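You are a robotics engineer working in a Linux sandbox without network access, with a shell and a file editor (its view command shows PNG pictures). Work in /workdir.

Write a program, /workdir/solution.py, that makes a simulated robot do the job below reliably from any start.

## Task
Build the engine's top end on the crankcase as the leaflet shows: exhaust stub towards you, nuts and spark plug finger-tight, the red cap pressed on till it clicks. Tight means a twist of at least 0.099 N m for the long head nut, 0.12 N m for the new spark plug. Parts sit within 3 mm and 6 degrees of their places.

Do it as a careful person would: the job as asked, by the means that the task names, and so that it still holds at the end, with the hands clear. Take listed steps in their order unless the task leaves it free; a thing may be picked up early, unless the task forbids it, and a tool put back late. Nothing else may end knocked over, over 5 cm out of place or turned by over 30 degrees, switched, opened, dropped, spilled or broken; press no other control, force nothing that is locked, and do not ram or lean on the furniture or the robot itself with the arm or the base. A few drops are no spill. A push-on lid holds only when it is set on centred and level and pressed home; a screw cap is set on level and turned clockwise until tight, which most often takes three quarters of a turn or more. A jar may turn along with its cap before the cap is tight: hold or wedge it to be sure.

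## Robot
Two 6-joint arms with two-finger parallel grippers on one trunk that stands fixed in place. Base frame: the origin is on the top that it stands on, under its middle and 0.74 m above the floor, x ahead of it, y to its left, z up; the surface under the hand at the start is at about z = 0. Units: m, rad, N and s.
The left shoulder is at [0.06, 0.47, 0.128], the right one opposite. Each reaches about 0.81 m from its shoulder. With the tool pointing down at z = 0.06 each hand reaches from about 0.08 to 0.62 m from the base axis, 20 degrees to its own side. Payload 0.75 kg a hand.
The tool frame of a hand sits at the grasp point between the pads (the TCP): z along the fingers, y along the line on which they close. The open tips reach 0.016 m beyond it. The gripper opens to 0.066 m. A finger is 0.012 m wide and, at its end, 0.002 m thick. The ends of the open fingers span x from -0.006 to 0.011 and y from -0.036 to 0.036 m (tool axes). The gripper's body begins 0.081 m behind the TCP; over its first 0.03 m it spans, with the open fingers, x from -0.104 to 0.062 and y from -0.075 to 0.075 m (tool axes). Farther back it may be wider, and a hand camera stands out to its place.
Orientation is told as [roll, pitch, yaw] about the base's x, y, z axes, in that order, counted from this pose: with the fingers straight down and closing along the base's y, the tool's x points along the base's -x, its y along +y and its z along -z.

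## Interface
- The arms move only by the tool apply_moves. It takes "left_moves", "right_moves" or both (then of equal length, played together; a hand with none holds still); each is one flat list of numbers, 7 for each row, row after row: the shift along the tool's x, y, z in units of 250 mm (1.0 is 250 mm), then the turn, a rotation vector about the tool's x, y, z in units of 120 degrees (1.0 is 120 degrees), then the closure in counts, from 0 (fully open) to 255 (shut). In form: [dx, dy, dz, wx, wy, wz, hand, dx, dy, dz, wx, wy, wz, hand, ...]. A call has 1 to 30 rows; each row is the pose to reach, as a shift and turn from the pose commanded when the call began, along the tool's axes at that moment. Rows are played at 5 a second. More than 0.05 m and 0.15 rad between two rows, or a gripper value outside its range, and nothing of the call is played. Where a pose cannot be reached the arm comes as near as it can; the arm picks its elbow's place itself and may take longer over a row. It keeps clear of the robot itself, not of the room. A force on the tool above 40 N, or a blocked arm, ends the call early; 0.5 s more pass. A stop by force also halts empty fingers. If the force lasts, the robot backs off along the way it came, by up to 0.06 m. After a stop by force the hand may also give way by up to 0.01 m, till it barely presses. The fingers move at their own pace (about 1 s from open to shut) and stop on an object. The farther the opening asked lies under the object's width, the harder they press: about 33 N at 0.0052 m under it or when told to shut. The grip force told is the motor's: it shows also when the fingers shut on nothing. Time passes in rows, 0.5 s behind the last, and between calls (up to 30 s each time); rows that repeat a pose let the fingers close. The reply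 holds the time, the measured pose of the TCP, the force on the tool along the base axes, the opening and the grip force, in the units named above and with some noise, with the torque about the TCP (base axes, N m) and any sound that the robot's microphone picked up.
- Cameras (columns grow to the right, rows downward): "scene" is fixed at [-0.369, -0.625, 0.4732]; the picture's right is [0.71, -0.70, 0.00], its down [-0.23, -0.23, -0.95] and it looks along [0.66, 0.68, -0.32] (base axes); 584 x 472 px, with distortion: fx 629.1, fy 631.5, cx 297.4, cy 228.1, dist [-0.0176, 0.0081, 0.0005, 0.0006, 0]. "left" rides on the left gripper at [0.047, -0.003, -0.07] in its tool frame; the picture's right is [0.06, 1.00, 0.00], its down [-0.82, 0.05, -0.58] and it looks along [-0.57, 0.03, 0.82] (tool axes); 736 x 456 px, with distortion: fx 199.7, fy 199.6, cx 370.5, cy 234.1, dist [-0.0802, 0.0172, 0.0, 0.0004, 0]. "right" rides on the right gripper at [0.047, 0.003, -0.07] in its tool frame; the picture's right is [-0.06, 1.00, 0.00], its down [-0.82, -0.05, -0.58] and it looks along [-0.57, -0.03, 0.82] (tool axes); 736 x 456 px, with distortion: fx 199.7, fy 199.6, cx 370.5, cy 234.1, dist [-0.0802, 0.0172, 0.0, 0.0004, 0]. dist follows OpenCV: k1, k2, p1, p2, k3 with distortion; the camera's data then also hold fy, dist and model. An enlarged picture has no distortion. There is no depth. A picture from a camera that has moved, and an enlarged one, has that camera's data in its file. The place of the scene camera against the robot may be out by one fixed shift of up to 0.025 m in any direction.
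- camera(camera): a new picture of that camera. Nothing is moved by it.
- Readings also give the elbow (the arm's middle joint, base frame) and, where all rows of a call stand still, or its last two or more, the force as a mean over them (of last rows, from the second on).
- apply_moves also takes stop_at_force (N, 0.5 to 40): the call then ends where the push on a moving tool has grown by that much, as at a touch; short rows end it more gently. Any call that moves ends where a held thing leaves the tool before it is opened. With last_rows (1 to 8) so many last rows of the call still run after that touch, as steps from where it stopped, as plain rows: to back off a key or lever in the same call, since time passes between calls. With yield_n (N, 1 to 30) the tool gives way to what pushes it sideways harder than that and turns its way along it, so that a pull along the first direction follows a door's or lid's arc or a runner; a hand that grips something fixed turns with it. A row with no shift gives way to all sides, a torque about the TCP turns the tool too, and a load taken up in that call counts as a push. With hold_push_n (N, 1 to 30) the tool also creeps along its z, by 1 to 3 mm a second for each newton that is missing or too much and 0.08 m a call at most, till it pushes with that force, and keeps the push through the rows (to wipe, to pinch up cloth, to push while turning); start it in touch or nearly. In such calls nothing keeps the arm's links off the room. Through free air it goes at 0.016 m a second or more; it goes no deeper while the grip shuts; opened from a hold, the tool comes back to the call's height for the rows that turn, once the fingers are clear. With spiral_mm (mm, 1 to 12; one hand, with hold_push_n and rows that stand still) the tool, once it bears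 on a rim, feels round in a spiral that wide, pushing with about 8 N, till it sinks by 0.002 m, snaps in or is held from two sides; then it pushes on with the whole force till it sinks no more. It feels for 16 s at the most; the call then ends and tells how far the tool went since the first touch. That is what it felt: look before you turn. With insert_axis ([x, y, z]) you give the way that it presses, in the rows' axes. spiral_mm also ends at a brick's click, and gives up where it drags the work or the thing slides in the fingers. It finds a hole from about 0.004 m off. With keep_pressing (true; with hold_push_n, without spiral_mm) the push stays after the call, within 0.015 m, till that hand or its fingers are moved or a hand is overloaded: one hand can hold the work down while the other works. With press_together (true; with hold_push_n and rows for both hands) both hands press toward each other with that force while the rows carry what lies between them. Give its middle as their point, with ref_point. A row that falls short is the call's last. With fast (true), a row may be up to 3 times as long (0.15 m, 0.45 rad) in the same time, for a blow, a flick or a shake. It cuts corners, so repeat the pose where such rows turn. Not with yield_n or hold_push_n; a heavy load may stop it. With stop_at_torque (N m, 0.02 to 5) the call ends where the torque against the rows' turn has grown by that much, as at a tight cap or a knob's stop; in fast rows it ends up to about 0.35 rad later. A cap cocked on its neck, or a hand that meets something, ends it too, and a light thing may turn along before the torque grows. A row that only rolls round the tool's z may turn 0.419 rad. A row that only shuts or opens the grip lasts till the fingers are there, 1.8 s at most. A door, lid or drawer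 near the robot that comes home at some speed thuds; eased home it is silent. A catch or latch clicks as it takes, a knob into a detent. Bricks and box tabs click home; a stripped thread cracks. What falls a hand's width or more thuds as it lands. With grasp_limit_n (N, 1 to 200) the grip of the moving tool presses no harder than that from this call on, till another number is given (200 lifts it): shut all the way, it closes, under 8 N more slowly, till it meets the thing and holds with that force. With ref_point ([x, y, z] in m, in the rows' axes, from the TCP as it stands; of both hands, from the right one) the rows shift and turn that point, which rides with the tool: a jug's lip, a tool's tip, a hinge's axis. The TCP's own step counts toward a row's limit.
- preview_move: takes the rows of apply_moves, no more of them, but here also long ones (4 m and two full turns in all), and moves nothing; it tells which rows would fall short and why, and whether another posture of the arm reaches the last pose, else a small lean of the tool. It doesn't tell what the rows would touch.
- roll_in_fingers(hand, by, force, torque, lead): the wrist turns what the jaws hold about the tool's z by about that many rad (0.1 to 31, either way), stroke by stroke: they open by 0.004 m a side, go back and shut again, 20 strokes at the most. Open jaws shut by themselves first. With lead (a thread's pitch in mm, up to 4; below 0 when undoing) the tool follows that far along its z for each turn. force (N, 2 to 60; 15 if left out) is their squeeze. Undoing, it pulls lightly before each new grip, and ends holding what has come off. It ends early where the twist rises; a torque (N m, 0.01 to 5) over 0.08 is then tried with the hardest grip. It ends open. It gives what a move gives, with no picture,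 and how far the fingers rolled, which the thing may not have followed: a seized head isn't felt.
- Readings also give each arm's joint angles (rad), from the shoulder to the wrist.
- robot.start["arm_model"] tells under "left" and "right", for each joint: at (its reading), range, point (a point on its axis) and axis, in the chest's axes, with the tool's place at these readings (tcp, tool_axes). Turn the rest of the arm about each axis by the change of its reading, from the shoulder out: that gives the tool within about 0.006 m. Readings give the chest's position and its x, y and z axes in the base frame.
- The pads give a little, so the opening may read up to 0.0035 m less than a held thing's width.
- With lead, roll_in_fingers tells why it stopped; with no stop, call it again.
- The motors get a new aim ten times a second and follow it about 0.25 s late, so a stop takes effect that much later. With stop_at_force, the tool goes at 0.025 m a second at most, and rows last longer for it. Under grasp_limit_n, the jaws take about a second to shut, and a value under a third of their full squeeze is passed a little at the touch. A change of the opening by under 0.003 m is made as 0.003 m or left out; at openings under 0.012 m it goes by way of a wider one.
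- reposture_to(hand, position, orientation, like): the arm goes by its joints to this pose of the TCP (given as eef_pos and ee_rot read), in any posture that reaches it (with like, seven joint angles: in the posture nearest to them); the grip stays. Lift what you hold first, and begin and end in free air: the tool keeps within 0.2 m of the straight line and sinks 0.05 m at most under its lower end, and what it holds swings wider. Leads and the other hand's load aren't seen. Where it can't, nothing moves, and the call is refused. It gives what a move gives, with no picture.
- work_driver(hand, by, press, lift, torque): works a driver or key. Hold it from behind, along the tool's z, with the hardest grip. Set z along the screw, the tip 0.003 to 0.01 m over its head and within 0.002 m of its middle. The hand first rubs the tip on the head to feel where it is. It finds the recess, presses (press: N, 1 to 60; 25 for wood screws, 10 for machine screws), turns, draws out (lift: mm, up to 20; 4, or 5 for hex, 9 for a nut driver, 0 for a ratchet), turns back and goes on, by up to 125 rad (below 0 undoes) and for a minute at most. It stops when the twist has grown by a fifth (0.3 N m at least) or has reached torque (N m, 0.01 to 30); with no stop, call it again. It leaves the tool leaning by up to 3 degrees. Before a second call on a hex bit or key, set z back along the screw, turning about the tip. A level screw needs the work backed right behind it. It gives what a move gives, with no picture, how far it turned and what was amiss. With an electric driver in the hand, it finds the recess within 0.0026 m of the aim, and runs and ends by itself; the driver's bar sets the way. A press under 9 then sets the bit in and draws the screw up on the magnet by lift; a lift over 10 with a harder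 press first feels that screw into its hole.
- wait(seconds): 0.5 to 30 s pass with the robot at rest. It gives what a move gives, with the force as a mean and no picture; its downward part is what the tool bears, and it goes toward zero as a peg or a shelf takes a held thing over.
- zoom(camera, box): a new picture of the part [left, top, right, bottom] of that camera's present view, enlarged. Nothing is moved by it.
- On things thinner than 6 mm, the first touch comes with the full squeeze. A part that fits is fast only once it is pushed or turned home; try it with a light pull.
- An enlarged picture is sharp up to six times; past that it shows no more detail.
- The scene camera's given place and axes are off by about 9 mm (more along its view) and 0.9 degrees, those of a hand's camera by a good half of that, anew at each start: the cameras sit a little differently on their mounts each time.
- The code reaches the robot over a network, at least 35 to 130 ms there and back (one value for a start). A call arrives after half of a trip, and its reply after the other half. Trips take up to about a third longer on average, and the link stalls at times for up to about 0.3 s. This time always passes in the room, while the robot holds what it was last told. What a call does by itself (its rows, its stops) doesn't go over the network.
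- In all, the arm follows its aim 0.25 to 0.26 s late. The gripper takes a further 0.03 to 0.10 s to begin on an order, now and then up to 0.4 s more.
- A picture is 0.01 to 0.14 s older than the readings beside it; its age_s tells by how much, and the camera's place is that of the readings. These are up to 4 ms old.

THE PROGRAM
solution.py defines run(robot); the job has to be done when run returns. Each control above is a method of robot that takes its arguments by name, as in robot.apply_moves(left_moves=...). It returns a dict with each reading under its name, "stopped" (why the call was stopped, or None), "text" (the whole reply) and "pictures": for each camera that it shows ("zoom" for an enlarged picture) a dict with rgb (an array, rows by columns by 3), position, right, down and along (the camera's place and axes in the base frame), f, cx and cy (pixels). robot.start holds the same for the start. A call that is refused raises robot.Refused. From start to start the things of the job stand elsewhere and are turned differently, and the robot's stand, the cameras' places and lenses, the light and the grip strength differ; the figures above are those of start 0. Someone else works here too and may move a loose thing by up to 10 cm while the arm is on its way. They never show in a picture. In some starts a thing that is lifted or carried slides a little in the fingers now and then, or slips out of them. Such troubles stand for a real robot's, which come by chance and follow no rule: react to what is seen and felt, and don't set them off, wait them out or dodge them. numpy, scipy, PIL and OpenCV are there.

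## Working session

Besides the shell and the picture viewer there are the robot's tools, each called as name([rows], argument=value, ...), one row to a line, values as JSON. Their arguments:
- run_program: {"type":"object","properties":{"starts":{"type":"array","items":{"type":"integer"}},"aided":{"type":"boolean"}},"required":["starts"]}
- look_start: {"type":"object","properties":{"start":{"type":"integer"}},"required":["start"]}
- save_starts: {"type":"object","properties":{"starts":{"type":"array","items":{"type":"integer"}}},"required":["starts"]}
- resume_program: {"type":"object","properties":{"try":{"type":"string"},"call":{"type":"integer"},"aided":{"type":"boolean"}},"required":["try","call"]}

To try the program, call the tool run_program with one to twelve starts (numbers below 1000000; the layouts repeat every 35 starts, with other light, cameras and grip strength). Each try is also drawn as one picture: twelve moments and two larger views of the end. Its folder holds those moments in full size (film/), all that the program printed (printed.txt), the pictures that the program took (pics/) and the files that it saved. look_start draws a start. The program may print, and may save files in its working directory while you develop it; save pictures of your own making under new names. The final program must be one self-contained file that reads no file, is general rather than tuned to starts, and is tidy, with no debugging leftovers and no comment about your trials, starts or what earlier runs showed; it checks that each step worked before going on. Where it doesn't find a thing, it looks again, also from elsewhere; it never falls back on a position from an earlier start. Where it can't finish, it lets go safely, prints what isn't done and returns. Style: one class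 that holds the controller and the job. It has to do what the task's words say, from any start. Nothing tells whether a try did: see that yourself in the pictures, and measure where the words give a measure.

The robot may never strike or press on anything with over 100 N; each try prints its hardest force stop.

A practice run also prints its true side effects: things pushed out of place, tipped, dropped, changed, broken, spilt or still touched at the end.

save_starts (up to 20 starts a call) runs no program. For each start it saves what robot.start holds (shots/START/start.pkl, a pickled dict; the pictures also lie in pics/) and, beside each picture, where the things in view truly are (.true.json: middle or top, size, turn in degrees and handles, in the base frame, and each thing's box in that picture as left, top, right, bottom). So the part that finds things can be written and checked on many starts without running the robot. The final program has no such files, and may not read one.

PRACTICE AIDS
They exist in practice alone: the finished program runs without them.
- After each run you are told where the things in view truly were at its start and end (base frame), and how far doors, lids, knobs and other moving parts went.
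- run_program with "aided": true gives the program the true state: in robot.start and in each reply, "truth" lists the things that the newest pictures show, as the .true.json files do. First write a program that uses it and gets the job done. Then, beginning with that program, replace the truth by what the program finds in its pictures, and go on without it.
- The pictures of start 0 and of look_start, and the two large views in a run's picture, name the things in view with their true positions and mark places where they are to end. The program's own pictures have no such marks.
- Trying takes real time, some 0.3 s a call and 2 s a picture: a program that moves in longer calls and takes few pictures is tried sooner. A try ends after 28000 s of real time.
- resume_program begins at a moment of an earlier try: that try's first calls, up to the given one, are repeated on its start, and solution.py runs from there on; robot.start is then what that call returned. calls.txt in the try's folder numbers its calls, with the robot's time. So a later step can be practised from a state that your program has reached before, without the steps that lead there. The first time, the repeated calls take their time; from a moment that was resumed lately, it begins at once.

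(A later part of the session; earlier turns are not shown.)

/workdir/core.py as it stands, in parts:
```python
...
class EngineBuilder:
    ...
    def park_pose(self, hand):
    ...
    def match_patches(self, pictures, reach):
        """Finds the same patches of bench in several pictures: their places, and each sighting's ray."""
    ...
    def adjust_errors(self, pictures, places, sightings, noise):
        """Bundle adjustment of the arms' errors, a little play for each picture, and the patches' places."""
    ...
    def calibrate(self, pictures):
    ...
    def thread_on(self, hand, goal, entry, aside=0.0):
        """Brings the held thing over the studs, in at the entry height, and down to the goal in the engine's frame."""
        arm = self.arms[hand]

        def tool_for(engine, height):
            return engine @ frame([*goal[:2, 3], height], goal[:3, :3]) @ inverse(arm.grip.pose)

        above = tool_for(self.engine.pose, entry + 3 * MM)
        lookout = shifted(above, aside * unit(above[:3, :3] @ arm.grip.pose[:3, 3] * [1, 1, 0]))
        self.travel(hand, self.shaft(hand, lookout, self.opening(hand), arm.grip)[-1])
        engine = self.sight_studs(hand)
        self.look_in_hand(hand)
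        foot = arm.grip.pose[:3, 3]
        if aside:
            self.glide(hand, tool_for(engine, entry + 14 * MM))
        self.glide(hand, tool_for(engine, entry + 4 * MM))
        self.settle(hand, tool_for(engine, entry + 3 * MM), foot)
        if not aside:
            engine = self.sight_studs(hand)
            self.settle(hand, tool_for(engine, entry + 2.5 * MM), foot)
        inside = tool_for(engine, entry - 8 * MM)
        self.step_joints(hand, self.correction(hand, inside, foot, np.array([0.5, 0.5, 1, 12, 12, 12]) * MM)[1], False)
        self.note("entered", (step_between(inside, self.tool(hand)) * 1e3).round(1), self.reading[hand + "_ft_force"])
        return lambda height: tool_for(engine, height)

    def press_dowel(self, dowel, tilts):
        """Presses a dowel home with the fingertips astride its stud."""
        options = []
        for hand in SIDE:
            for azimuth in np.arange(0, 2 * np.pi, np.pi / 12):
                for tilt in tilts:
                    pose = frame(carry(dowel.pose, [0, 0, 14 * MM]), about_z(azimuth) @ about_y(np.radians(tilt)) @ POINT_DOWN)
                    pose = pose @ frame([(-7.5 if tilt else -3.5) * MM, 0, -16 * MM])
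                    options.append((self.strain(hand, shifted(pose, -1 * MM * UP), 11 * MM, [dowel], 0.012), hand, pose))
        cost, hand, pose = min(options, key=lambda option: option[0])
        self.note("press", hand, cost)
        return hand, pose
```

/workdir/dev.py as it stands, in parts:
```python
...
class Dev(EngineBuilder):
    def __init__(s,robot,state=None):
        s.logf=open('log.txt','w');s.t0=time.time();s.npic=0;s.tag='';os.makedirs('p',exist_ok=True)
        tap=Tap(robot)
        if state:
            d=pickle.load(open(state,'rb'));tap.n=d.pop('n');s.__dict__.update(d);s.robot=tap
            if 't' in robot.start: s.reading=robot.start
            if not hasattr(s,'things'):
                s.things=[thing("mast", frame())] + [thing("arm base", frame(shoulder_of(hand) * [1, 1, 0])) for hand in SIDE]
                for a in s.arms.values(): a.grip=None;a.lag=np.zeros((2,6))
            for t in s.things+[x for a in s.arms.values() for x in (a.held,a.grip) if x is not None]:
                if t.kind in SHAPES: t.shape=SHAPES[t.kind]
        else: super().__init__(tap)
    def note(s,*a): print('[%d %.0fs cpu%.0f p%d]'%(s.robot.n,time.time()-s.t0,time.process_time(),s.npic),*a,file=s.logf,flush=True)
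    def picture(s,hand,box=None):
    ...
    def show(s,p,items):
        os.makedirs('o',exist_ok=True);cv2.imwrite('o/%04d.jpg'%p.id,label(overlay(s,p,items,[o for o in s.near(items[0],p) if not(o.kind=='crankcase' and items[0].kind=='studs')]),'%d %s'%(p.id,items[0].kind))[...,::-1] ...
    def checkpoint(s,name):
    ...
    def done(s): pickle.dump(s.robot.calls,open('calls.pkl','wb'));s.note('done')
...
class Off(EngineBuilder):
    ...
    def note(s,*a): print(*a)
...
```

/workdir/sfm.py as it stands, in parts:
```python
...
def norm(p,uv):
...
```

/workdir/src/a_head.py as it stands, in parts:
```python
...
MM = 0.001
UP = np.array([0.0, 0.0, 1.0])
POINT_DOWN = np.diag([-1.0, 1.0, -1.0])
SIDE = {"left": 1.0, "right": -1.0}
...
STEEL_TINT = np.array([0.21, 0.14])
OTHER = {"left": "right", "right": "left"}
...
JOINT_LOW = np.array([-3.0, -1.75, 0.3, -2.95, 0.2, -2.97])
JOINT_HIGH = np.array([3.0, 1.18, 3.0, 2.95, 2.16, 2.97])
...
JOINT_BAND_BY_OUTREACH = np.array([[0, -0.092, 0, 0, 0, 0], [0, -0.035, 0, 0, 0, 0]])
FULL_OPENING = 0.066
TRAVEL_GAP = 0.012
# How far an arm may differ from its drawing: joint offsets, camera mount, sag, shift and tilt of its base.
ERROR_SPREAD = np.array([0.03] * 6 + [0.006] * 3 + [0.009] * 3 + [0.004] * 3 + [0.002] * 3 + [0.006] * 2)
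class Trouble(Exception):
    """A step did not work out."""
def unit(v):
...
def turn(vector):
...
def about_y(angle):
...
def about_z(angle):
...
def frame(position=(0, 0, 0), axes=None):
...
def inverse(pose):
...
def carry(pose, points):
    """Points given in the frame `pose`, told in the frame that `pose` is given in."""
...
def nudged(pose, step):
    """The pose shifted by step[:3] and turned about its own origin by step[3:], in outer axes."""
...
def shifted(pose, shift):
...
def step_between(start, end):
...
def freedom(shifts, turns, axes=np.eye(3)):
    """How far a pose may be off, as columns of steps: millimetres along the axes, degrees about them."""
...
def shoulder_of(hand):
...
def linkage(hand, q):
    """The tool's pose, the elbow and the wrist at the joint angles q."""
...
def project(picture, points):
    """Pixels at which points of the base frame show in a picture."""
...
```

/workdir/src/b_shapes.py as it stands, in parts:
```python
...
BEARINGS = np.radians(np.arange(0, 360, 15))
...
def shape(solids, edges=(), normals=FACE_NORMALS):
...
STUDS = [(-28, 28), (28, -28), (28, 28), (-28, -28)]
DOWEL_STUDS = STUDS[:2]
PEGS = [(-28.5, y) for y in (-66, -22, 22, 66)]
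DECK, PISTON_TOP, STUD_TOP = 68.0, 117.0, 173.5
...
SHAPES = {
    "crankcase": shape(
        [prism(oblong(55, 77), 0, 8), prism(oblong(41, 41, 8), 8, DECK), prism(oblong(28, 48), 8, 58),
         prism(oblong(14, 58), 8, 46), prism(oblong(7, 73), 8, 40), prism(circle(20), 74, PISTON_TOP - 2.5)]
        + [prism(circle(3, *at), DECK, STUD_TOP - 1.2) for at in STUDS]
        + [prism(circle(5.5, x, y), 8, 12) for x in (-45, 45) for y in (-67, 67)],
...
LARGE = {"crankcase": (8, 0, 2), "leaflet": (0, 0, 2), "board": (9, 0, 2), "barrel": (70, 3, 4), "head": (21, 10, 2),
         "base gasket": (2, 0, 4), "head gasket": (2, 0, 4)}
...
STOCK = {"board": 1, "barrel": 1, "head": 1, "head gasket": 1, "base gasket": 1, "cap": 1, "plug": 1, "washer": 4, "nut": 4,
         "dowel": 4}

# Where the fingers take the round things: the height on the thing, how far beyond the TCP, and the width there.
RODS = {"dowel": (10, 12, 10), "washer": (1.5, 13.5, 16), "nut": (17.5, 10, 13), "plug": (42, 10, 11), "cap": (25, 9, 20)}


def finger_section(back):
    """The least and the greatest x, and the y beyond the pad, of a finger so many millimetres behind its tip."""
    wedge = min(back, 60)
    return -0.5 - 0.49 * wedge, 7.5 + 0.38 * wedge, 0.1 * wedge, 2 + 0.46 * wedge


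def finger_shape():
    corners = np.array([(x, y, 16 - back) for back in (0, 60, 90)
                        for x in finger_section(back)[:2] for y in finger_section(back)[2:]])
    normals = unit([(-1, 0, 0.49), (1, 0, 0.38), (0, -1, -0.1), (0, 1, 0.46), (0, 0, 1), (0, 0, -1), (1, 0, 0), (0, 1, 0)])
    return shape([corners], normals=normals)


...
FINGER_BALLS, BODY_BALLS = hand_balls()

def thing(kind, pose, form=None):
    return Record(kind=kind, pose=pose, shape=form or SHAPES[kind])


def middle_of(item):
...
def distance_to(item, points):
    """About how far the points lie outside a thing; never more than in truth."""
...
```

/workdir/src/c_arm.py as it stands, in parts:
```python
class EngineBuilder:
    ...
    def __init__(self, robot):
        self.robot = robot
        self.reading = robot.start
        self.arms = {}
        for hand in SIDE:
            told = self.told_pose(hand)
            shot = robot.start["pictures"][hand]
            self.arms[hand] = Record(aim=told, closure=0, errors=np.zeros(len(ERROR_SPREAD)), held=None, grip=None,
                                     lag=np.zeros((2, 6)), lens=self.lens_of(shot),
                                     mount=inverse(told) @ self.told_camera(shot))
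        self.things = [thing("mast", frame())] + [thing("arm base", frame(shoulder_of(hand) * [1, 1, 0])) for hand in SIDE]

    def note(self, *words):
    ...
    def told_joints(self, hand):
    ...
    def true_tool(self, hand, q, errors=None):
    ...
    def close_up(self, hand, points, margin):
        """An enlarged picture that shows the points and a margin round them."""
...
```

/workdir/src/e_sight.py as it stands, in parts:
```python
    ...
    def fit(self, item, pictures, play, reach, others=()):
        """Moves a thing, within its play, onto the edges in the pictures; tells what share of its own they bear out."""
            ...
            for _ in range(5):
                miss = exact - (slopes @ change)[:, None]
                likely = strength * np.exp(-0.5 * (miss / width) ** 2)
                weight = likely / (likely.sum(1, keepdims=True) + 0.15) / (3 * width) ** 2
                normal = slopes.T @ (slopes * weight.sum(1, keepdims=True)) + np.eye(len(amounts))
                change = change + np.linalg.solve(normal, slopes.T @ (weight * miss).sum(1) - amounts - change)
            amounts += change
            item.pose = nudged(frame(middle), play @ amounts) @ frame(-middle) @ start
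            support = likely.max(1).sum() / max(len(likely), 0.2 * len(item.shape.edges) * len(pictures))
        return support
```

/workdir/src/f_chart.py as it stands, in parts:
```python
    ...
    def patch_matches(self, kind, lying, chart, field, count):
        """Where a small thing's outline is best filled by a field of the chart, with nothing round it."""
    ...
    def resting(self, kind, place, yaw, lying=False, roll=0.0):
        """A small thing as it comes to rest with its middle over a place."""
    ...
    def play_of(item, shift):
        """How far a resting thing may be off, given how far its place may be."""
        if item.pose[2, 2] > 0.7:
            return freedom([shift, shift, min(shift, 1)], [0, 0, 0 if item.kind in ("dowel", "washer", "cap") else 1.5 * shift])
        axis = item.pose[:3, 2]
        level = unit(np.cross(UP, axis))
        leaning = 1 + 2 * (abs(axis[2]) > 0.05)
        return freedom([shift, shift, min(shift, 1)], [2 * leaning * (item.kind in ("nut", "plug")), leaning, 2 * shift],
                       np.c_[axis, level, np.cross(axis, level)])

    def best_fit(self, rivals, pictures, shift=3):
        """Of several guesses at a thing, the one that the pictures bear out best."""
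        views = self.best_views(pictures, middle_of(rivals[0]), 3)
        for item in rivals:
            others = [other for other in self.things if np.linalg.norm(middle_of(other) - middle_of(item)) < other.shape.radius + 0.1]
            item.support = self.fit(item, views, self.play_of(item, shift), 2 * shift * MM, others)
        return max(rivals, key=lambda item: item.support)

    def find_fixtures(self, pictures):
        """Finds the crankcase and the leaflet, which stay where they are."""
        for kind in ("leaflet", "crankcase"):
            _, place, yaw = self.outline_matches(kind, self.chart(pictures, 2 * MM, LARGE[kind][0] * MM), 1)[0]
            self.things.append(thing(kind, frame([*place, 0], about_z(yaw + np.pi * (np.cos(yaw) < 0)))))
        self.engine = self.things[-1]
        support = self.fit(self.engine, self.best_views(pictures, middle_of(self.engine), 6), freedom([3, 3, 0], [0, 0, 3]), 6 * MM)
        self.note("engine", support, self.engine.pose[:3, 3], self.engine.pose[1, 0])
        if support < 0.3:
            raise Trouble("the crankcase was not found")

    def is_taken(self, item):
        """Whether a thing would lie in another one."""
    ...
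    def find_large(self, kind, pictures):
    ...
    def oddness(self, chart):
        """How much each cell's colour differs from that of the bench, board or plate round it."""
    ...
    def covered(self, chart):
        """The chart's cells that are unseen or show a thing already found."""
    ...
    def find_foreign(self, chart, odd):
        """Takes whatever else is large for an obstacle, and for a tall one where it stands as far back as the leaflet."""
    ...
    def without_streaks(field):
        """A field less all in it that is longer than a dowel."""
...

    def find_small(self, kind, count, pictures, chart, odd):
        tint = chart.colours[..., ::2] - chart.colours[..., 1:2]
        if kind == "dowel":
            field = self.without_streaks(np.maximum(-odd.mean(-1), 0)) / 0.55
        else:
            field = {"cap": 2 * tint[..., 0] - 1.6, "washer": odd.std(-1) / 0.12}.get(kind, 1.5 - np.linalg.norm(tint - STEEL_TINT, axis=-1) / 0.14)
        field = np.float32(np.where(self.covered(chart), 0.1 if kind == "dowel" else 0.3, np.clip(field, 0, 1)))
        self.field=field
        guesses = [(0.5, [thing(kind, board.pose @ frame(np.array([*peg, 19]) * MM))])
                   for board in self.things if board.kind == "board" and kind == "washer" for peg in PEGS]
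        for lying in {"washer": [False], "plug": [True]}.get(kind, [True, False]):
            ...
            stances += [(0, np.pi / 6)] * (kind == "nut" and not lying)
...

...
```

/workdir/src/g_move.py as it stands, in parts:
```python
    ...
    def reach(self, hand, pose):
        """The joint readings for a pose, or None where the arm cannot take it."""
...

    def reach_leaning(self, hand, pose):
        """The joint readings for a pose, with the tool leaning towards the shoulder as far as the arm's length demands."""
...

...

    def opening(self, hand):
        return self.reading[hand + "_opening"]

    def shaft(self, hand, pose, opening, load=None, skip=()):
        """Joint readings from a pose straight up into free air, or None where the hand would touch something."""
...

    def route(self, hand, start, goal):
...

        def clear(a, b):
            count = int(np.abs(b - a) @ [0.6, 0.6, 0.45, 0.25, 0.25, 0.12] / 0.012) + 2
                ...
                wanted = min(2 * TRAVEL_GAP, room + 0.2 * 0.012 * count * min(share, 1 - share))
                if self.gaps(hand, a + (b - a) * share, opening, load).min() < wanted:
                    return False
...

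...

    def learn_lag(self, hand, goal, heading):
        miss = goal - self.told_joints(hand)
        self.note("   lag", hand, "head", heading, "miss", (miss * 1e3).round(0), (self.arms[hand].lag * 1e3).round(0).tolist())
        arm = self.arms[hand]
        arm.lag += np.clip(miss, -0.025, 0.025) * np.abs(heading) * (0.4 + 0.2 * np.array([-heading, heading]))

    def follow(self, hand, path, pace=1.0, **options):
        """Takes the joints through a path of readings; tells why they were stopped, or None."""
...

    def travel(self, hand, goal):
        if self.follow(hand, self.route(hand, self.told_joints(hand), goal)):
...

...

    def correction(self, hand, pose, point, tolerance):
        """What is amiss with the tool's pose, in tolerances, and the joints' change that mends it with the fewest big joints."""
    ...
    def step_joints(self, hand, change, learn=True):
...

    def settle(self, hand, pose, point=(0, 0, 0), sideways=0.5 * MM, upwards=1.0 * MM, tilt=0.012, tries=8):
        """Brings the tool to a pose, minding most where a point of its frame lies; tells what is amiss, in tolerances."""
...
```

View /workdir/v/b.png

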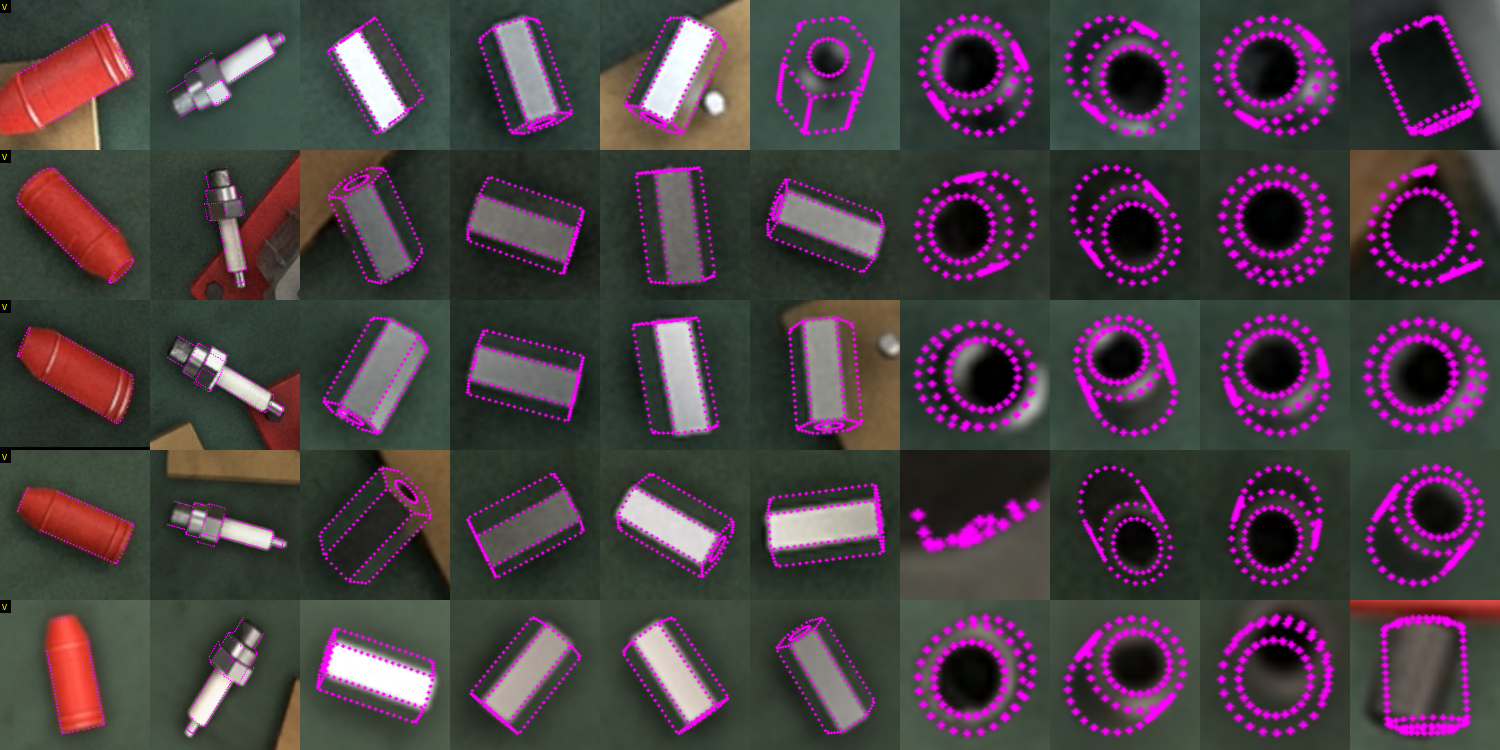

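```bash
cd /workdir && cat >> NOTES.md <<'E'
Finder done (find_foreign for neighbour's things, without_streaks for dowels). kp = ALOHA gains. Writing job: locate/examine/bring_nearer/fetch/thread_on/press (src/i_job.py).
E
python - <<'E'
def sub(p,a,b):
    s=open(p).read();assert a in s,(p,a);open(p,'w').write(s.replace(a,b))
def between(p,a,b,new):
    s=open(p).read();i=s.index(a);j=s.index(b,i) if b else len(s);open(p,'w').write(s[:i]+new+s[j:])
p='src/a_head.py'
sub(p,'FULL_OPENING = 0.066\nTRAVEL_GAP = 0.012\n','JOINT_STIFFNESS = np.array([43, 265, 227, 10.4, 37, 10.4])\nFULL_OPENING = 0.066\nTRAVEL_GAP = 0.012\nTRAVEL_FLOOR = 0.07\n')
p='src/b_shapes.py'
sub(p,'''def thing(kind, pose, form=None):
    return Record(kind=kind, pose=pose, shape=form or SHAPES[kind])
''','''def thing(kind, pose, form=None, fixed=False):
    return Record(kind=kind, pose=pose, shape=form or SHAPES[kind], fixed=fixed, support=0.0, merit=0.0)


def is_upright(item):
    return item.pose[2, 2] > 0.7


def turned_about(pose, count):
    return [pose @ frame(axes=about_z(2 * np.pi * k / count)) for k in range(count)]
''')
between(p,'# Where the fingers take the round','def finger_section','''# Where the fingers take the round things: the height on the thing, how far beyond the TCP, and the width there.
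RODS = {"dowel": (10, 12, 10), "washer": (1.5, 13.5, 16), "nut": (17.5, 10, 13), "plug": (42, 10, 11), "cap": (25, 9, 20)}
PLUG_HEXAGON = (26.5, 11, 21)
SLANTS = (0, -15, 15, -35, 35, -45, 45, -55, 55)
# How each part goes on: its turns that are alike, the fingers' slants on it, and the height at which it meets the engine.
FITTINGS = {"dowel": (24, SLANTS[:3], STUD_TOP), "base gasket": (4, SLANTS[:3], STUD_TOP), "barrel": (1, (0, -10, 10, -18, 18), STUD_TOP),
            "head gasket": (4, SLANTS[:3], STUD_TOP), "head": (2, SLANTS[:3], STUD_TOP), "washer": (24, SLANTS[:5], STUD_TOP),
            "nut": (12, SLANTS[:1], STUD_TOP), "plug": (12, SLANTS[:1], 172), "cap": (24, SLANTS, 227)}
# The leaflet's steps: the part, its seat in the crankcase's frame, and how far above that the fingers leave it.
STEPS = ([("dowel", (*at, DECK - 7), 39) for at in DOWEL_STUDS] + [("base gasket", (0, 0, DECK), 55), ("barrel", (0, 0, 70), 0)]
         + [("dowel", (*at, 133), 9) for at in DOWEL_STUDS] + [("head gasket", (0, 0, 140), 4), ("head", (0, 0, 142), 0)]
         + [("washer", (*at, 160.5), 4) for at in STUDS] + [("nut", (*at, 163.5), 0) for at in STUDS]
         + [("plug", (0, 0, 158), 0), ("cap", (0, 0, 200), 0)])


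''')
p='src/c_arm.py'
sub(p,'''        self.things = [thing("mast", frame())] + [thing("arm base", frame(shoulder_of(hand) * [1, 1, 0])) for hand in SIDE]
''','''        self.things = [thing("mast", frame(), fixed=True)]
        self.things += [thing("arm base", frame(shoulder_of(hand) * [1, 1, 0]), fixed=True) for hand in SIDE]
        self.engine = None
        self.spares = []
        self.dice = np.random.default_rng(0)
''')
p='src/e_sight.py'
sub(p,'max(len(likely), 0.2 * len(item.shape.edges) * len(pictures))','max(len(likely), 0.25 * len(item.shape.edges) * len(pictures))')
p='src/f_chart.py'
sub(p,'if item.pose[2, 2] > 0.7:','if is_upright(item):')
sub(p,'about_z(yaw + np.pi * (np.cos(yaw) < 0)))))','about_z(yaw + np.pi * (np.cos(yaw) < 0))), fixed=True))')
sub(p,'''        for kind in ("leaflet", "crankcase"):
''','''        self.things = self.things[:3]
        for kind in ("leaflet", "crankcase"):
''')
sub(p,'''            item.support = self.fit(item, views, self.play_of(item, shift), 2 * shift * MM, others)
''','''            item.support = self.fit(item, views, self.play_of(item, shift), 2 * shift * MM, others) if views else 0.3
''')
between(p,'    def find_small(',None,'''    def stances(self, kind, place, yaw, lying):
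        """The ways in which a small thing may rest at a place, along a line or upright."""
        if not lying:
            return [self.resting(kind, place, yaw + turned) for turned in (0, np.pi / 6)[:1 + (kind in ("nut", "plug"))]]
        return [self.resting(kind, place, yaw + turned, True, np.pi / 2) for turned in (0, np.pi)[:1 + (kind in ("plug", "cap"))]]

    def find_small(self, kind, count, pictures, chart, odd):
        """Adds the likeliest things of a kind to the known ones, and keeps the next likeliest as spares."""
        tint = chart.colours[..., ::2] - chart.colours[..., 1:2]
        if kind == "dowel":
            field = self.without_streaks(np.maximum(-odd.mean(-1), 0)) / 0.55
        elif kind in ("nut", "plug"):
            field = 1.5 - np.linalg.norm(tint - STEEL_TINT, axis=-1) / 0.14
        else:
            field = 2 * tint[..., 0] - 1.6 if kind == "cap" else odd.std(-1) / 0.12
        field = np.float32(np.where(self.covered(chart), 0.1 if kind == "dowel" else 0.3, np.clip(field, 0, 1)))
        guesses = [(0.5, [thing(kind, board.pose @ frame(np.array([*peg, 19]) * MM))])
                   for board in self.things if board.kind == "board" and kind == "washer" for peg in PEGS]
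        for lying in (False, True)[:1 + (kind != "washer")]:
            guesses += [(match, self.stances(kind, place, yaw, lying))
                        for match, place, yaw in self.patch_matches(kind, lying, chart, field, count + 4) if match > 0.2]
        found = []
        for match, rivals in guesses:
            found.append(self.best_fit(rivals, pictures))
            found[-1].merit = found[-1].support + 0.5 * match - 0.15 * (is_upright(found[-1]) and kind in ("plug", "cap"))
        for item in sorted(found, key=lambda item: -item.merit):
            if not self.is_taken(item):
                (self.things if count > 0 else self.spares).append(item)
                self.note("  found", kind, count, round(item.merit, 2), round(item.support, 2), is_upright(item), middle_of(item))
                count -= 1

    def hover_over(self, place, hands=None):
        """Brings a camera as nearly over a place as one can get; tells whose it is."""
        place = np.array(place[:2], float)
        for hand in hands or sorted(SIDE, key=lambda hand: -SIDE[hand] * place[1]):
            for back in np.arange(0, 0.16, 0.03):
                station, options = place + back * unit([0.25, 0.2 * SIDE[hand]] - place), []
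                for height in (0.31, 0.35):
                    for azimuth in np.arange(0, 2 * np.pi, np.pi / 8):
                        axes = about_z(azimuth) @ about_y(0.87) @ POINT_DOWN
                        q = self.reach(hand, frame([*station, height] - axes @ self.arms[hand].mount[:3, 3], axes))
                        if q is not None and self.gaps(hand, q, FULL_OPENING).min() > 2.5 * TRAVEL_GAP:
                            options.append((np.abs(q - self.told_joints(hand)).sum() + 50 * height, q))
                if options:
                    self.set_opening(hand, FULL_OPENING)
                    self.travel(hand, min(options, key=lambda option: option[0])[1])
                    return hand
        raise Trouble("no camera gets over a place on the bench")

    def look_down(self, hand):
        """An enlarged picture of the bench round the place under a camera."""
        view = self.view(hand)
        corner = np.clip(project(view, view.pose[:3, 3] - UP) - view.size * [0.25, 0.29], 0, view.size / 2)
        return self.picture(hand, [*corner, *(corner + view.size / 2)])

    def inspect_bench(self, shift=(0, 0)):
        return [self.look_down(self.hover_over(np.add(shift, (x, y)), [hand]))
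                for hand, rows in (("left", (0.49, 0.33, 0.17)), ("right", (-0.33, -0.16, 0.01)))
                for k, y in enumerate(rows) for x in (0.12, 0.29, 0.46)[::(-1) ** k]]

    def take_stock(self, pictures=None):
        """Finds all loose things anew."""
        pictures = pictures or self.inspect_bench(self.dice.uniform(-0.04, 0.04, 2))
        self.things, self.spares = [item for item in self.things if item.fixed], []
        wanted = {kind: count - sum(item.kind == kind for item in self.things) for kind, count in STOCK.items()}
        for kind in STOCK:
            if wanted[kind] and kind in LARGE:
                self.find_large(kind, pictures)
        chart = self.chart(pictures, 1 * MM, 9 * MM, [item for item in self.things if item.kind != "board"])
        odd = self.oddness(chart)
        self.find_foreign(chart, odd)
        for kind in STOCK:
            if wanted[kind] and kind not in LARGE:
                self.find_small(kind, wanted[kind], pictures, chart, odd)

    def forget(self, item):
        self.things = [other for other in self.things if other is not item]

    def examine(self, item):
        """A thing as a close look from above shows it, or None where it is not there."""
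        place = middle_of(item)
        hand = self.hover_over(place)
        picture = self.close_up(hand, carry(item.pose, item.shape.points), 12 * MM)
        self.forget(item)
        rivals = [item]
        if item.kind in RODS and item.kind != "washer":
            yaw = np.arctan2(item.pose[1, 2], item.pose[0, 2])
            rivals += self.stances(item.kind, place[:2], yaw, False)
            for turned in np.arange(0, np.pi, np.pi / 6) if item.kind == "dowel" else [0] * (not is_upright(item)):
                rivals += self.stances(item.kind, place[:2], yaw + turned, True)
            if item.kind in ("nut", "plug"):
                rivals += [thing(item.kind, pose) for pose in turned_about(item.pose, 18)[1:3]]
        best = self.best_fit(rivals, [picture], 2)
        self.note("examine", item.kind, [round(rival.support, 2) for rival in rivals], is_upright(best), middle_of(best))
        self.show(picture, [best])
        if best.support < 0.3:
            return None
        self.things.append(best)
        return best

    def locate(self, kind):
        """A loose thing of a kind, seen just now from close by."""
        for attempt in range(4):
            if attempt:
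                self.take_stock()
            loose = sorted((item for item in self.things if item.kind == kind and not item.fixed), key=lambda item: -item.merit)
            for item in loose + [item for item in self.spares if item.kind == kind][:3] if attempt else loose[:1]:
                found = self.examine(item)
                if found is not None:
                    return found
        raise Trouble(f"no loose {kind} was found")

''')
p='src/g_move.py'
between(p,'    def reach_leaning','    def opening(','''    def reach_leaning(self, hand, pose, most=0.7):
        """The joint readings for a pose, with the tool leaning towards the shoulder as far as the arm's length demands."""
        axis = unit(np.cross(UP, shoulder_of(hand) - pose[:3, 3]))
        for angle in np.arange(0, most, 0.012):
            q = self.reach(hand, frame(pose[:3, 3], turn(axis * angle) @ pose[:3, :3]))
            if q is not None:
                return q
        return None

    def gaps(self, hand, q, opening, load=None, skip=(), floor=0.0):
        """How near the arm and its load (a thing in the tool's frame) come to a floor and to each thing close by."""
        tool = self.true_tool(hand, q)
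        _, elbow, wrist = linkage(hand, q + self.arms[hand].errors[:6])
        finger = FINGER_BALLS + [0, opening / 2, 0, 0]
        balls = np.r_[finger, finger * [1, -1, 1, 1], BODY_BALLS]
        if load is not None:
            balls = np.r_[balls, np.pad(carry(load.pose, load.shape.points), ((0, 0), (0, 1)))]
        points = np.r_[carry(tool, balls[:, :3]), np.linspace(wrist, elbow, 7)]
        radii = np.r_[balls[:, 3], np.full(7, 0.045)]
        gaps = [(points[:, 2] - radii).min() - floor]
        for item in self.things:
            if not any(item is other for other in skip):
                near = np.linalg.norm(points - middle_of(item), axis=1) - radii < item.shape.radius + 0.03
                if near.any():
                    gaps.append((distance_to(item, points[near]) - radii[near]).min())
        return np.array(gaps)

''')
between(p,'    def shaft(','        def clear(','''    def shaft(self, hand, pose, opening, load=None, skip=(), least=0.0):
        """Joint readings from a pose straight up into free air, or None where the hand comes nearer to something than it may."""
        path = []
        for rise in np.arange(0, 0.25, 8 * MM):
            path.append(self.reach_leaning(hand, shifted(pose, rise * UP)))
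            if path[-1] is None or self.gaps(hand, path[-1], opening, skip=skip).min() < least:
                return None
            if self.gaps(hand, path[-1], opening, load, floor=TRAVEL_FLOOR).min() > TRAVEL_GAP + 2 * MM:
                return path
        return None

    def free_air_over(self, hand, pose):
        path = self.shaft(hand, pose, self.opening(hand), self.arms[hand].grip, least=-np.inf)
        if path is None:
            raise Trouble(f"the {hand} arm has no way up from a place")
        return path

    def route(self, hand, start, goal):
        """Corners of a way between two joint readings that keeps clear of everything."""
        def gap(q):
            return self.gaps(hand, q, self.opening(hand), self.arms[hand].grip, floor=TRAVEL_FLOOR).min()

        room = min(TRAVEL_GAP, gap(start) - 2 * MM, gap(goal) - 2 * MM)

''')
sub(p,'if self.gaps(hand, a + (b - a) * share, opening, load).min() < wanted:','if gap(a + (b - a) * share) < wanted:')
between(p,'    def learn_lag','        arm = self.arms[hand]','''    def learn_lag(self, hand, goal, heading):
        miss = goal - self.told_joints(hand)
''')
between(p,'    def travel(','    def correction(','''    def move(self, hand, path):
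        stopped = self.follow(hand, path)
        if stopped:
            raise Trouble(f"the {hand} arm was stopped: {stopped}")

    def travel(self, hand, goal):
        """Takes an arm through free air, with the other one out of its way."""
        self.park(OTHER[hand])
        self.move(hand, self.route(hand, self.told_joints(hand), goal))

    def park(self, hand):
        if np.linalg.norm(self.tool(hand)[:3, 3] - self.park_pose(hand)[:3, 3]) > 0.05:
            self.move(hand, self.route(hand, self.told_joints(hand), self.reach(hand, self.park_pose(hand))))

    def rise(self, hand):
        self.move(hand, self.free_air_over(hand, self.tool(hand)))

''')
between(p,'    def settle(',None,'''    def relax(self, hand):
        """Aims the joints where they stand, so that the tool presses no more."""
        self.step_joints(hand, np.zeros(6))

    def settle(self, hand, pose, point=(0, 0, 0), sideways=0.5 * MM, upwards=1.0 * MM, tilt=0.012, tries=8):
        """Brings the tool to a pose, minding most where a point of its frame lies; tells what is amiss, in tolerances."""
        tolerance = np.array([sideways, sideways, upwards, tilt, tilt, tilt])
        for attempt in range(tries + 1):
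            miss, change = self.correction(hand, pose, point, tolerance)
            if np.linalg.norm(miss) < 1.2 + 0.08 * attempt or attempt == tries:
                self.note("  settled", attempt, (miss * tolerance * 1e3).round(1))
                return np.linalg.norm(miss)
            self.step_joints(hand, change)

    def line_to(self, hand, pose):
        """Joint readings that take the tool straight to a pose."""
        now = self.tool(hand)
        step = step_between(now, pose)
        count = int(np.linalg.norm(step[:3]) / (6 * MM)) + 1
        path = [self.reach_leaning(hand, nudged(now, step * (k + 1) / count)) for k in range(count)]
        if any(q is None for q in path):
            raise Trouble(f"a place is out of the {hand} arm's reach")
        return path

    def glide(self, hand, pose):
        self.move(hand, self.line_to(hand, pose))

    def press(self, hand, pose, point, force):
        """Moves the tool to a pose and bears down there with a point of its frame; tells how far above the pose that stays."""
        path = self.line_to(hand, pose)
        heights = [carry(self.true_tool(hand, path[-1] + d), point)[2] for d in 1e-4 * np.eye(7, 6)]
        give = force * (heights[-1] - np.array(heights[:6])) / 1e-4 / JOINT_STIFFNESS
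        self.follow(hand, path + [path[-1] + give * share for share in np.linspace(0, 1, 2 + int(force / 5))[1:]] + [path[-1] + give])
        miss = carry(self.tool(hand), point) - carry(pose, point)
        self.note("  pressed", force, (miss * 1e3).round(1), self.reading[hand + "_ft_force"], self.reading.get("sounds"))
        return miss[2]

    def set_opening(self, hand, opening, **options):
        arm = self.arms[hand]
        closure = float(np.clip(255 * (1 - opening / FULL_OPENING), 0, 255))
        if closure != arm.closure:
            arm.closure = closure
            self.reading = self.robot.apply_moves(**{hand + "_moves": [0.0] * 6 + [closure]}, **options)

''')
E
cat > src/h_hand.py <<'E'
    # ---- choosing grasps ----

    @staticmethod
    def grasp_at(place, azimuth, tilt, depth, width, cost=0.0, ahead=3):
        """The tool's pose in a thing's frame that has the place between the pads, so many millimetres beyond the TCP."""
        pose = frame(np.array(place) * MM, about_z(azimuth) @ about_y(np.radians(tilt)) @ POINT_DOWN)
        return Record(pose=pose @ frame([-ahead * MM, 0, -depth * MM]), width=width * MM, opening=(width + 11) * MM, cost=cost)

    def grasps_for(self, item, tilts):
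        quarters = np.arange(4) * np.pi / 2
        if item.kind in ("base gasket", "head gasket", "barrel"):
            radius, height, depth, width = (29.5, 62, 8, 17.5) if item.kind == "barrel" else (29.5, 1, 13, 17)
            return [self.grasp_at([radius * np.cos(a), radius * np.sin(a), height], a + b, tilt, depth, width, abs(tilt) / 30)
                    for a in quarters for b in quarters[1::2] for tilt in tilts]
        if item.kind == "head":
            return [self.grasp_at([0, 0, 25], a, tilt, 10, 31, abs(tilt) / 30) for a in quarters[::2] for tilt in tilts]
        station, depth, width = RODS[item.kind]
        if is_upright(item) and item.kind in ("nut", "plug"):
            station, depth, width = PLUG_HEXAGON if item.kind == "plug" else RODS["nut"]
            return [self.grasp_at([0, 0, station], a, tilt, depth, width, abs(tilt) / 30, 0) for a in BEARINGS[::4] for tilt in tilts]
        if is_upright(item):
            return [self.grasp_at([0, 0, station], a, tilt, depth, width, abs(tilt) / 30) for a in BEARINGS for tilt in tilts]
        top = np.arctan2(item.pose[2, 1], item.pose[2, 0])
        return [self.grasp_at([0, 0, station], top + roll + np.pi * (tilt < 0), tilt, depth + less, width + 2 * (item.kind == "nut"),
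                              4 * abs(roll) + less / 3)
                for roll in (0, -0.25, 0.25) for less in (0, 2) for tilt in tilts if abs(tilt) > 30]

    def strain(self, hand, pose, opening, skip, rise=0.0):
        """How awkward a pose is for an arm that has to come down to it upright; infinite where it cannot."""
        q = self.reach(hand, pose) if pose[2, 2] < -0.5 else None
        above = None if q is None else self.reach_leaning(hand, shifted(pose, rise * UP), 0.04)
        if above is None:
            return np.inf
        gaps = self.gaps(hand, q, opening, skip=skip)
        if gaps.min() < 0.3 * MM:
            return np.inf
        ends = np.minimum(above - JOINT_LOW, JOINT_HIGH - above)
        return np.exp(-gaps / (4 * MM)).sum() * 3 + 2 * np.exp(-ends / [0.1, 0.1, 0.2, 0.3, 0.08, 0.2]).sum()

    def plan(self, item, goals, tilts, rise=0.0):
        """The best arm, grasp and goal for carrying a thing to one of the goals in one go, or None."""
        known, options, poses = {}, [], [item.pose]
        if item.kind in ("dowel", "nut") and not is_upright(item):
            poses.append(item.pose @ frame(item.shape.middle * 2, about_y(np.pi)))

        def strain(hand, pose, opening, rise):
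            key = (hand, rise, (pose.round(4) + 0.0).tobytes())
            if key not in known:
                known[key] = self.strain(hand, pose, opening, [item], rise)
            return known[key]

        for hand in SIDE:
            for pose in poses:
                for grasp in self.grasps_for(thing(item.kind, pose), tilts):
                    cost = grasp.cost + strain(hand, pose @ grasp.pose, grasp.opening, 0.0)
                    if cost < np.inf:
                        options.append(Record(cost=cost, hand=hand, grasp=grasp, start=pose, goal=None))
        best = None
        for option in sorted(options, key=lambda option: option.cost):
            if best is not None and option.cost > best.cost - 0.5:
                break
            costs = [strain(option.hand, goal @ option.grasp.pose, option.grasp.opening, rise) for goal in goals]
            option.cost, option.goal = option.cost + min(costs), goals[np.argmin(costs)]
            if option.cost < (np.inf if best is None else best.cost) and all(
                    self.shaft(option.hand, pose @ option.grasp.pose, option.grasp.opening, skip=[item]) for pose in (option.start, option.goal)):
                best = option
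        if best:
            self.note("plan", item.kind, best.hand, round(best.cost, 2), len(known),
                      self.reach(best.hand, best.start @ best.grasp.pose).round(2), self.reach(best.hand, best.goal @ best.grasp.pose).round(2))
        return best

    # ---- looking from the hand ----

    def show(self, picture, items):
        pass

    def near(self, item, picture):
        """The other things that may hide a part of this one in a picture."""
        eye, middle = picture.pose[:3, 3], middle_of(item)
        others = []
        for other in self.things + [self.in_hand(hand) for hand in SIDE if self.arms[hand].held is not None]:
            share = np.clip((middle_of(other) - eye) @ (middle - eye) / np.sum((middle - eye) ** 2), 0, 1)
            if other is not item and np.linalg.norm(eye + share * (middle - eye) - middle_of(other)) < other.shape.radius + item.shape.radius:
                others.append(other)
        return others

    def look_at(self, hand, item, play, reach):
        """Fits a thing to a close-up from where the hand is; tells whether it shows there."""
        picture = self.close_up(hand, carry(item.pose, item.shape.points), reach + 1 * MM)
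        before = item.pose
        support = self.fit(item, [picture], play, reach, self.near(item, picture))
        self.note("look", item.kind, round(support, 2), (step_between(before @ frame(item.shape.middle), item.pose @ frame(item.shape.middle)) * 1e3).round(1))
        self.show(picture, [item])
        if support < 0.2:
            item.pose = before
        return support >= 0.2

    def in_hand(self, hand):
        """The held thing, put where the hand has it."""
        arm = self.arms[hand]
        arm.held.pose = self.tool(hand) @ arm.grip.pose
        return arm.held

    def look_in_hand(self, hand):
        """Checks that the thing is still held, and sees how."""
        arm = self.arms[hand]
        item = self.in_hand(hand)
        if self.opening(hand) < arm.width - 5 * MM:
            raise Trouble(f"the {item.kind} slipped out of the fingers")
        self.look_at(hand, item, freedom([1.5, 0.7, 1], [1.5, 4, 1.5], self.tool(hand)[:3, :3]), 3 * MM)
        arm.grip.pose = inverse(self.tool(hand)) @ item.pose

    def top_end(self):
        """The studs and the parts on them as one thing, with the edges that can be relied on."""
        solids, edges = [], []
        for item in [thing("studs", self.engine.pose)] + [item for item in self.things if item.fixed and item.kind in FITTINGS]:
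            pose = inverse(self.engine.pose) @ item.pose
            if carry(pose, item.shape.points)[:, 2].max() > 0.135:
                solids += [carry(pose, solid) / MM for solid in item.shape.solids]
                if item.kind in ("studs", "head"):
                    own = item.shape.edges
                    edges.append(np.c_[carry(pose, own[:, :3]) / MM, own[:, 3:6] @ pose[:3, :3].T, own[:, 6] / MM])
        return thing("studs", self.engine.pose, shape(solids, edges))

    def sight_engine(self, hand, guess):
        """Where the engine stands as this arm sees it from where it is."""
        top = self.top_end()
        top.pose = guess
        picture = self.close_up(hand, carry(top.pose, top.shape.edges[:, :3]), 4 * MM)
        load = [self.in_hand(hand)] if self.arms[hand].held is not None else []
        support = self.fit(top, [picture], freedom([2, 2, 1], [0.2, 0.2, 0.7]), 4 * MM, load)
        self.note("studs", round(support, 2), (step_between(guess @ frame([0, 0, .17]), top.pose @ frame([0, 0, .17])) * 1e3).round(1))
        self.show(picture, [top])
        return top.pose if support > 0.2 else guess

    # ---- taking up and setting down ----

    def pick(self, item, option):
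        hand, grasp, arm = option.hand, option.grasp, self.arms[option.hand]
        item.pose = option.start
        self.set_opening(hand, grasp.opening)
        self.travel(hand, self.free_air_over(hand, item.pose @ grasp.pose)[-1])
        if not self.look_at(hand, item, self.play_of(item, 3), 7 * MM):
            raise Trouble(f"the {item.kind} is no longer where it was")
        above = carry(item.pose, item.shape.points)[:, 2].max() - carry(item.pose @ grasp.pose, [0, 0, 16 * MM])[2] + 6 * MM
        self.glide(hand, shifted(item.pose @ grasp.pose, above * UP))
        if not self.look_at(hand, item, self.play_of(item, 1.5), 4 * MM):
            raise Trouble(f"the {item.kind} is no longer where it was")
        self.settle(hand, shifted(item.pose @ grasp.pose, above * UP), sideways=1.2 * MM, upwards=2.5 * MM, tilt=0.02, tries=3)
        self.glide(hand, shifted(item.pose @ grasp.pose, 1 * MM * UP))
        self.settle(hand, item.pose @ grasp.pose, [0, 0, 10 * MM], sideways=0.7 * MM, upwards=0.7 * MM)
        self.look_at(hand, item, self.play_of(item, 1), 2 * MM)
        grip = inverse(self.tool(hand)) @ item.pose
        self.set_opening(hand, 0)
        self.note("closed", self.opening(hand), (step_between(inverse(grasp.pose), grip) * 1e3).round(1))
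        if abs(self.opening(hand) + 1.5 * MM - grasp.width) > 3.5 * MM:
            self.set_opening(hand, grasp.opening)
            raise Trouble(f"the fingers missed the {item.kind}")
        across = grip[:3, :3] @ grasp.pose[:3, 1]
        grip = frame(axes=turn(np.cross(across, [0, 1, 0]) * [1, 0, 1])) @ grip
        grip[1, 3] -= (grip @ grasp.pose)[1, 3]
        self.forget(item)
        arm.held, arm.grip, arm.width = item, thing(item.kind, grip), grasp.width
        self.rise(hand)

    def let_go(self, hand):
        arm = self.arms[hand]
        self.relax(hand)
        item = self.in_hand(hand)
        self.set_opening(hand, arm.width + 9 * MM)
        self.things.append(item)
        arm.held = arm.grip = None
        return item

    def set_down(self, hand, goal):
        arm = self.arms[hand]
        self.travel(hand, self.free_air_over(hand, goal @ inverse(arm.grip.pose))[-1])
        self.look_in_hand(hand)
        pose, foot = goal @ inverse(arm.grip.pose), arm.grip.pose[:3, 3]
        self.glide(hand, shifted(pose, 6 * MM * UP))
        self.settle(hand, shifted(pose, 4 * MM * UP), foot, sideways=3 * MM, upwards=1.5 * MM, tries=3)
        self.press(hand, shifted(pose, (self.tool(hand) - pose)[:3, 3] * [1, 1, 0]), foot, 1.5)
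        item = self.let_go(hand)
        item.pose, item.merit = frame([*item.pose[:2, 3], goal[2, 3]], goal[:3, :3]), np.inf
        self.rise(hand)

    def free_spots(self, item):
        """Places on the bench with room for a thing, the roomy ones between the arms first."""
        spots = np.array([(x, y, 0.005) for x in np.arange(0.08, 0.45, 0.02) for y in np.arange(-0.3, 0.36, 0.02)])
        room = np.min([distance_to(other, spots) for other in self.things if other is not item], 0) - item.shape.radius
        merit = np.where(room > 0.018, 3 * np.minimum(room, 0.06) - 0.5 * np.abs(spots[:, 1]), -np.inf)
        chosen = []
        while len(chosen) < 12 and merit.max() > -np.inf:
            chosen.append(spots[merit.argmax(), :2])
            merit[np.linalg.norm(spots[:, :2] - chosen[-1], axis=1) < 0.06] = -np.inf
        return chosen

    def bring_nearer(self, item, goals, tilts, rise):
        """Sets a thing down where an arm can take it on to the goals: upright, or else lying where it can be stood up."""
        spots, options = self.free_spots(item), []
        for spot in spots:
            stand = thing(item.kind, frame([*spot, 0], goals[0][:3, :3]))
            first = self.plan(item, turned_about(stand.pose, 24 if item.kind in RODS else len(goals)), SLANTS)
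            self.forget(item)
            second = first and self.plan(thing(item.kind, first.goal), goals, tilts, rise)
            self.things.append(item)
            if second:
                options.append((first.cost + second.cost, first))
            if len(options) == 3:
                break
        if not options and not is_upright(item):
            roll = np.arctan2(item.pose[2, 1], -item.pose[2, 0])
            for spot in spots[:4]:
                first = self.plan(item, [self.resting(item.kind, spot, yaw, True, roll).pose for yaw in BEARINGS], (-105, -90, -75, 75, 90, 105))
                options += [(first.cost, first)] if first else []
        if not options:
            item.merit = -1.0
            raise Trouble(f"no arm gets at the {item.kind}")
        option = min(options, key=lambda option: option[0])[1]
        self.pick(item, option)
        self.set_down(option.hand, option.goal)

    def fetch(self, kind, goals, tilts, rise):
        """Takes up a thing of a kind so that it can be brought to one of the goals; tells the hand and the goal."""
        for _ in range(4):
            item = self.locate(kind)
            option = self.plan(item, goals, tilts, rise)
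            if option:
                self.pick(item, option)
                return option.hand, option.goal
            self.bring_nearer(item, goals, tilts, rise)
        raise Trouble(f"the {kind} could not be brought within reach")

E
cat > src/i_job.py <<'E'
    # ---- putting the parts on ----

    def line_up(self, hand, goal, entry):
        """Brings the held part just over where it meets the engine; tells the tool's pose for each height of the part."""
        arm = self.arms[hand]
        large = arm.held.kind in LARGE

        def tool_for(height):
            return engine @ frame([*goal[:2, 3], height], goal[:3, :3]) @ inverse(arm.grip.pose)

        engine = self.engine.pose
        above = tool_for(entry + 3 * MM)
        lookout = shifted(above, 0.06 * large * unit(above[:3, :3] @ arm.grip.pose[:3, 3] * [1, 1, 0]))
        self.travel(hand, self.free_air_over(hand, lookout)[-1])
        self.look_in_hand(hand)
        engine = self.sight_engine(hand, engine)
        foot = arm.grip.pose[:3, 3]
        if large:
            self.glide(hand, tool_for(entry + 14 * MM))
        self.glide(hand, tool_for(entry + 5 * MM))
        self.settle(hand, tool_for(entry + 3 * MM), foot)
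        if not large:
            engine = self.sight_engine(hand, engine)
            self.settle(hand, tool_for(entry + 2.5 * MM), foot)
        return tool_for

    def lower(self, hand, pose):
        """Lowers the held part by a short way in one step of the joints; tells how far above the pose it stays."""
        foot = self.arms[hand].grip.pose[:3, 3]
        self.step_joints(hand, self.correction(hand, pose, foot, np.array([0.5, 0.5, 1, 12, 12, 12]) * MM)[1], False)
        miss = carry(self.tool(hand), foot) - carry(pose, foot)
        self.note("lowered", (miss * 1e3).round(1), self.reading[hand + "_ft_force"])
        return miss[2]

    def thread_on(self, hand, tool_for, entry):
        """Gets the held part over the tips of the studs, trying round about where it bears on them."""
        foot = self.arms[hand].grip.pose[:3, 3]
        for k in range(9):
            aside = np.array([np.cos(2.4 * k), np.sin(2.4 * k), 0]) * 0.9 * MM * np.sqrt(k)
            if k:
                self.glide(hand, shifted(tool_for(entry + 4 * MM), aside))
                self.look_in_hand(hand)
                self.settle(hand, shifted(tool_for(entry + 2.5 * MM), aside), foot)
            if self.lower(hand, shifted(tool_for(entry - 8 * MM), aside)) < 4.5 * MM:
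                return
        raise Trouble(f"the {self.arms[hand].held.kind} does not go onto the studs")

    def height_over_seat(self, hand, item):
        """How far a part on the engine is seen above its seat; None where it is not seen there."""
        engine = self.sight_engine(hand, self.engine.pose)
        seat = engine @ inverse(self.engine.pose) @ item.pose
        seen = thing(item.kind, shifted(seat, 2 * MM * UP))
        self.forget(item)
        found = self.look_at(hand, seen, freedom([0.3, 0.3, 4], [1, 1, 0.3]), 5 * MM)
        self.things.append(item)
        self.note("over seat", item.kind, found, round((middle_of(seen) - carry(seat, item.shape.middle))[2] * 1e3, 1))
        return (middle_of(seen) - carry(seat, item.shape.middle))[2] if found else None

    def press_dowel(self, dowel):
        """Presses a dowel home with the fingertips astride its stud."""
        options = []
        for tilt in (0, -15, 15, -28, -38):
            tip = np.array([3.5 - 4 * np.sign(tilt), 0, 16]) * MM
            for azimuth in BEARINGS:
                pose = frame(carry(dowel.pose, [0, 0, 14 * MM]), about_z(azimuth) @ about_y(np.radians(tilt)) @ POINT_DOWN) @ frame(-tip)
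                if tilt == -38 or dowel.pose[2, 3] > 0.1:
                    options += [(self.strain(hand, shifted(pose, -MM * UP), 11 * MM, [dowel], 0.012) + abs(tilt) / 30, hand, pose, tip)
                                for hand in SIDE]
        options = sorted((option for option in options if option[0] < np.inf), key=lambda option: option[0])
        for cost, hand, pose, tip in options:
            path = self.shaft(hand, shifted(pose, 10 * MM * UP), 16 * MM, skip=[dowel])
            if path:
                break
        else:
            raise Trouble("no arm gets at the dowel to press it home")
        self.note("press dowel", hand, cost, pose[2, 2])
        self.set_opening(hand, 16 * MM)
        self.travel(hand, path[-1])
        pose = self.sight_engine(hand, self.engine.pose) @ inverse(self.engine.pose) @ pose
        self.glide(hand, shifted(pose, 12 * MM * UP))
        for force in (20, 27, 33):
            self.settle(hand, shifted(pose, 10 * MM * UP), tip)
            self.set_opening(hand, 6 * MM)
            short = self.press(hand, pose, tip, force)
            self.glide(hand, shifted(pose, 12 * MM * UP))
            self.set_opening(hand, 16 * MM)
            seen = thing("dowel", shifted(dowel.pose, 2 * MM * UP))
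            self.forget(dowel)
            self.look_at(hand, seen, freedom([1, 1, 3], [0, 0, 0]), 5 * MM)
            self.things.append(dowel)
            self.note("dowel", short, (seen.pose - dowel.pose)[:3, 3] * 1e3)
            if abs(short) < 2.5 * MM:
                break
        self.rise(hand)

    def screw_on(self, hand, tool_for, entry, seat):
        """Sets the held nut or plug on its thread and turns it tight."""
        arm = self.arms[hand]
        kind = arm.held.kind
        lead, torque = (1.0, 0.15) if kind == "nut" else (1.25, 0.18)
        self.lower(hand, tool_for(entry - 5 * MM))
        self.look_in_hand(hand)
        for _ in range(5):
            self.reading = self.robot.roll_in_fingers(hand=hand, by=31, force=15, torque=torque, lead=lead)
            self.note("rolled", (step_between(tool_for(seat), self.tool(hand)) * 1e3).round(1), self.reading["stopped"], self.reading["text"])
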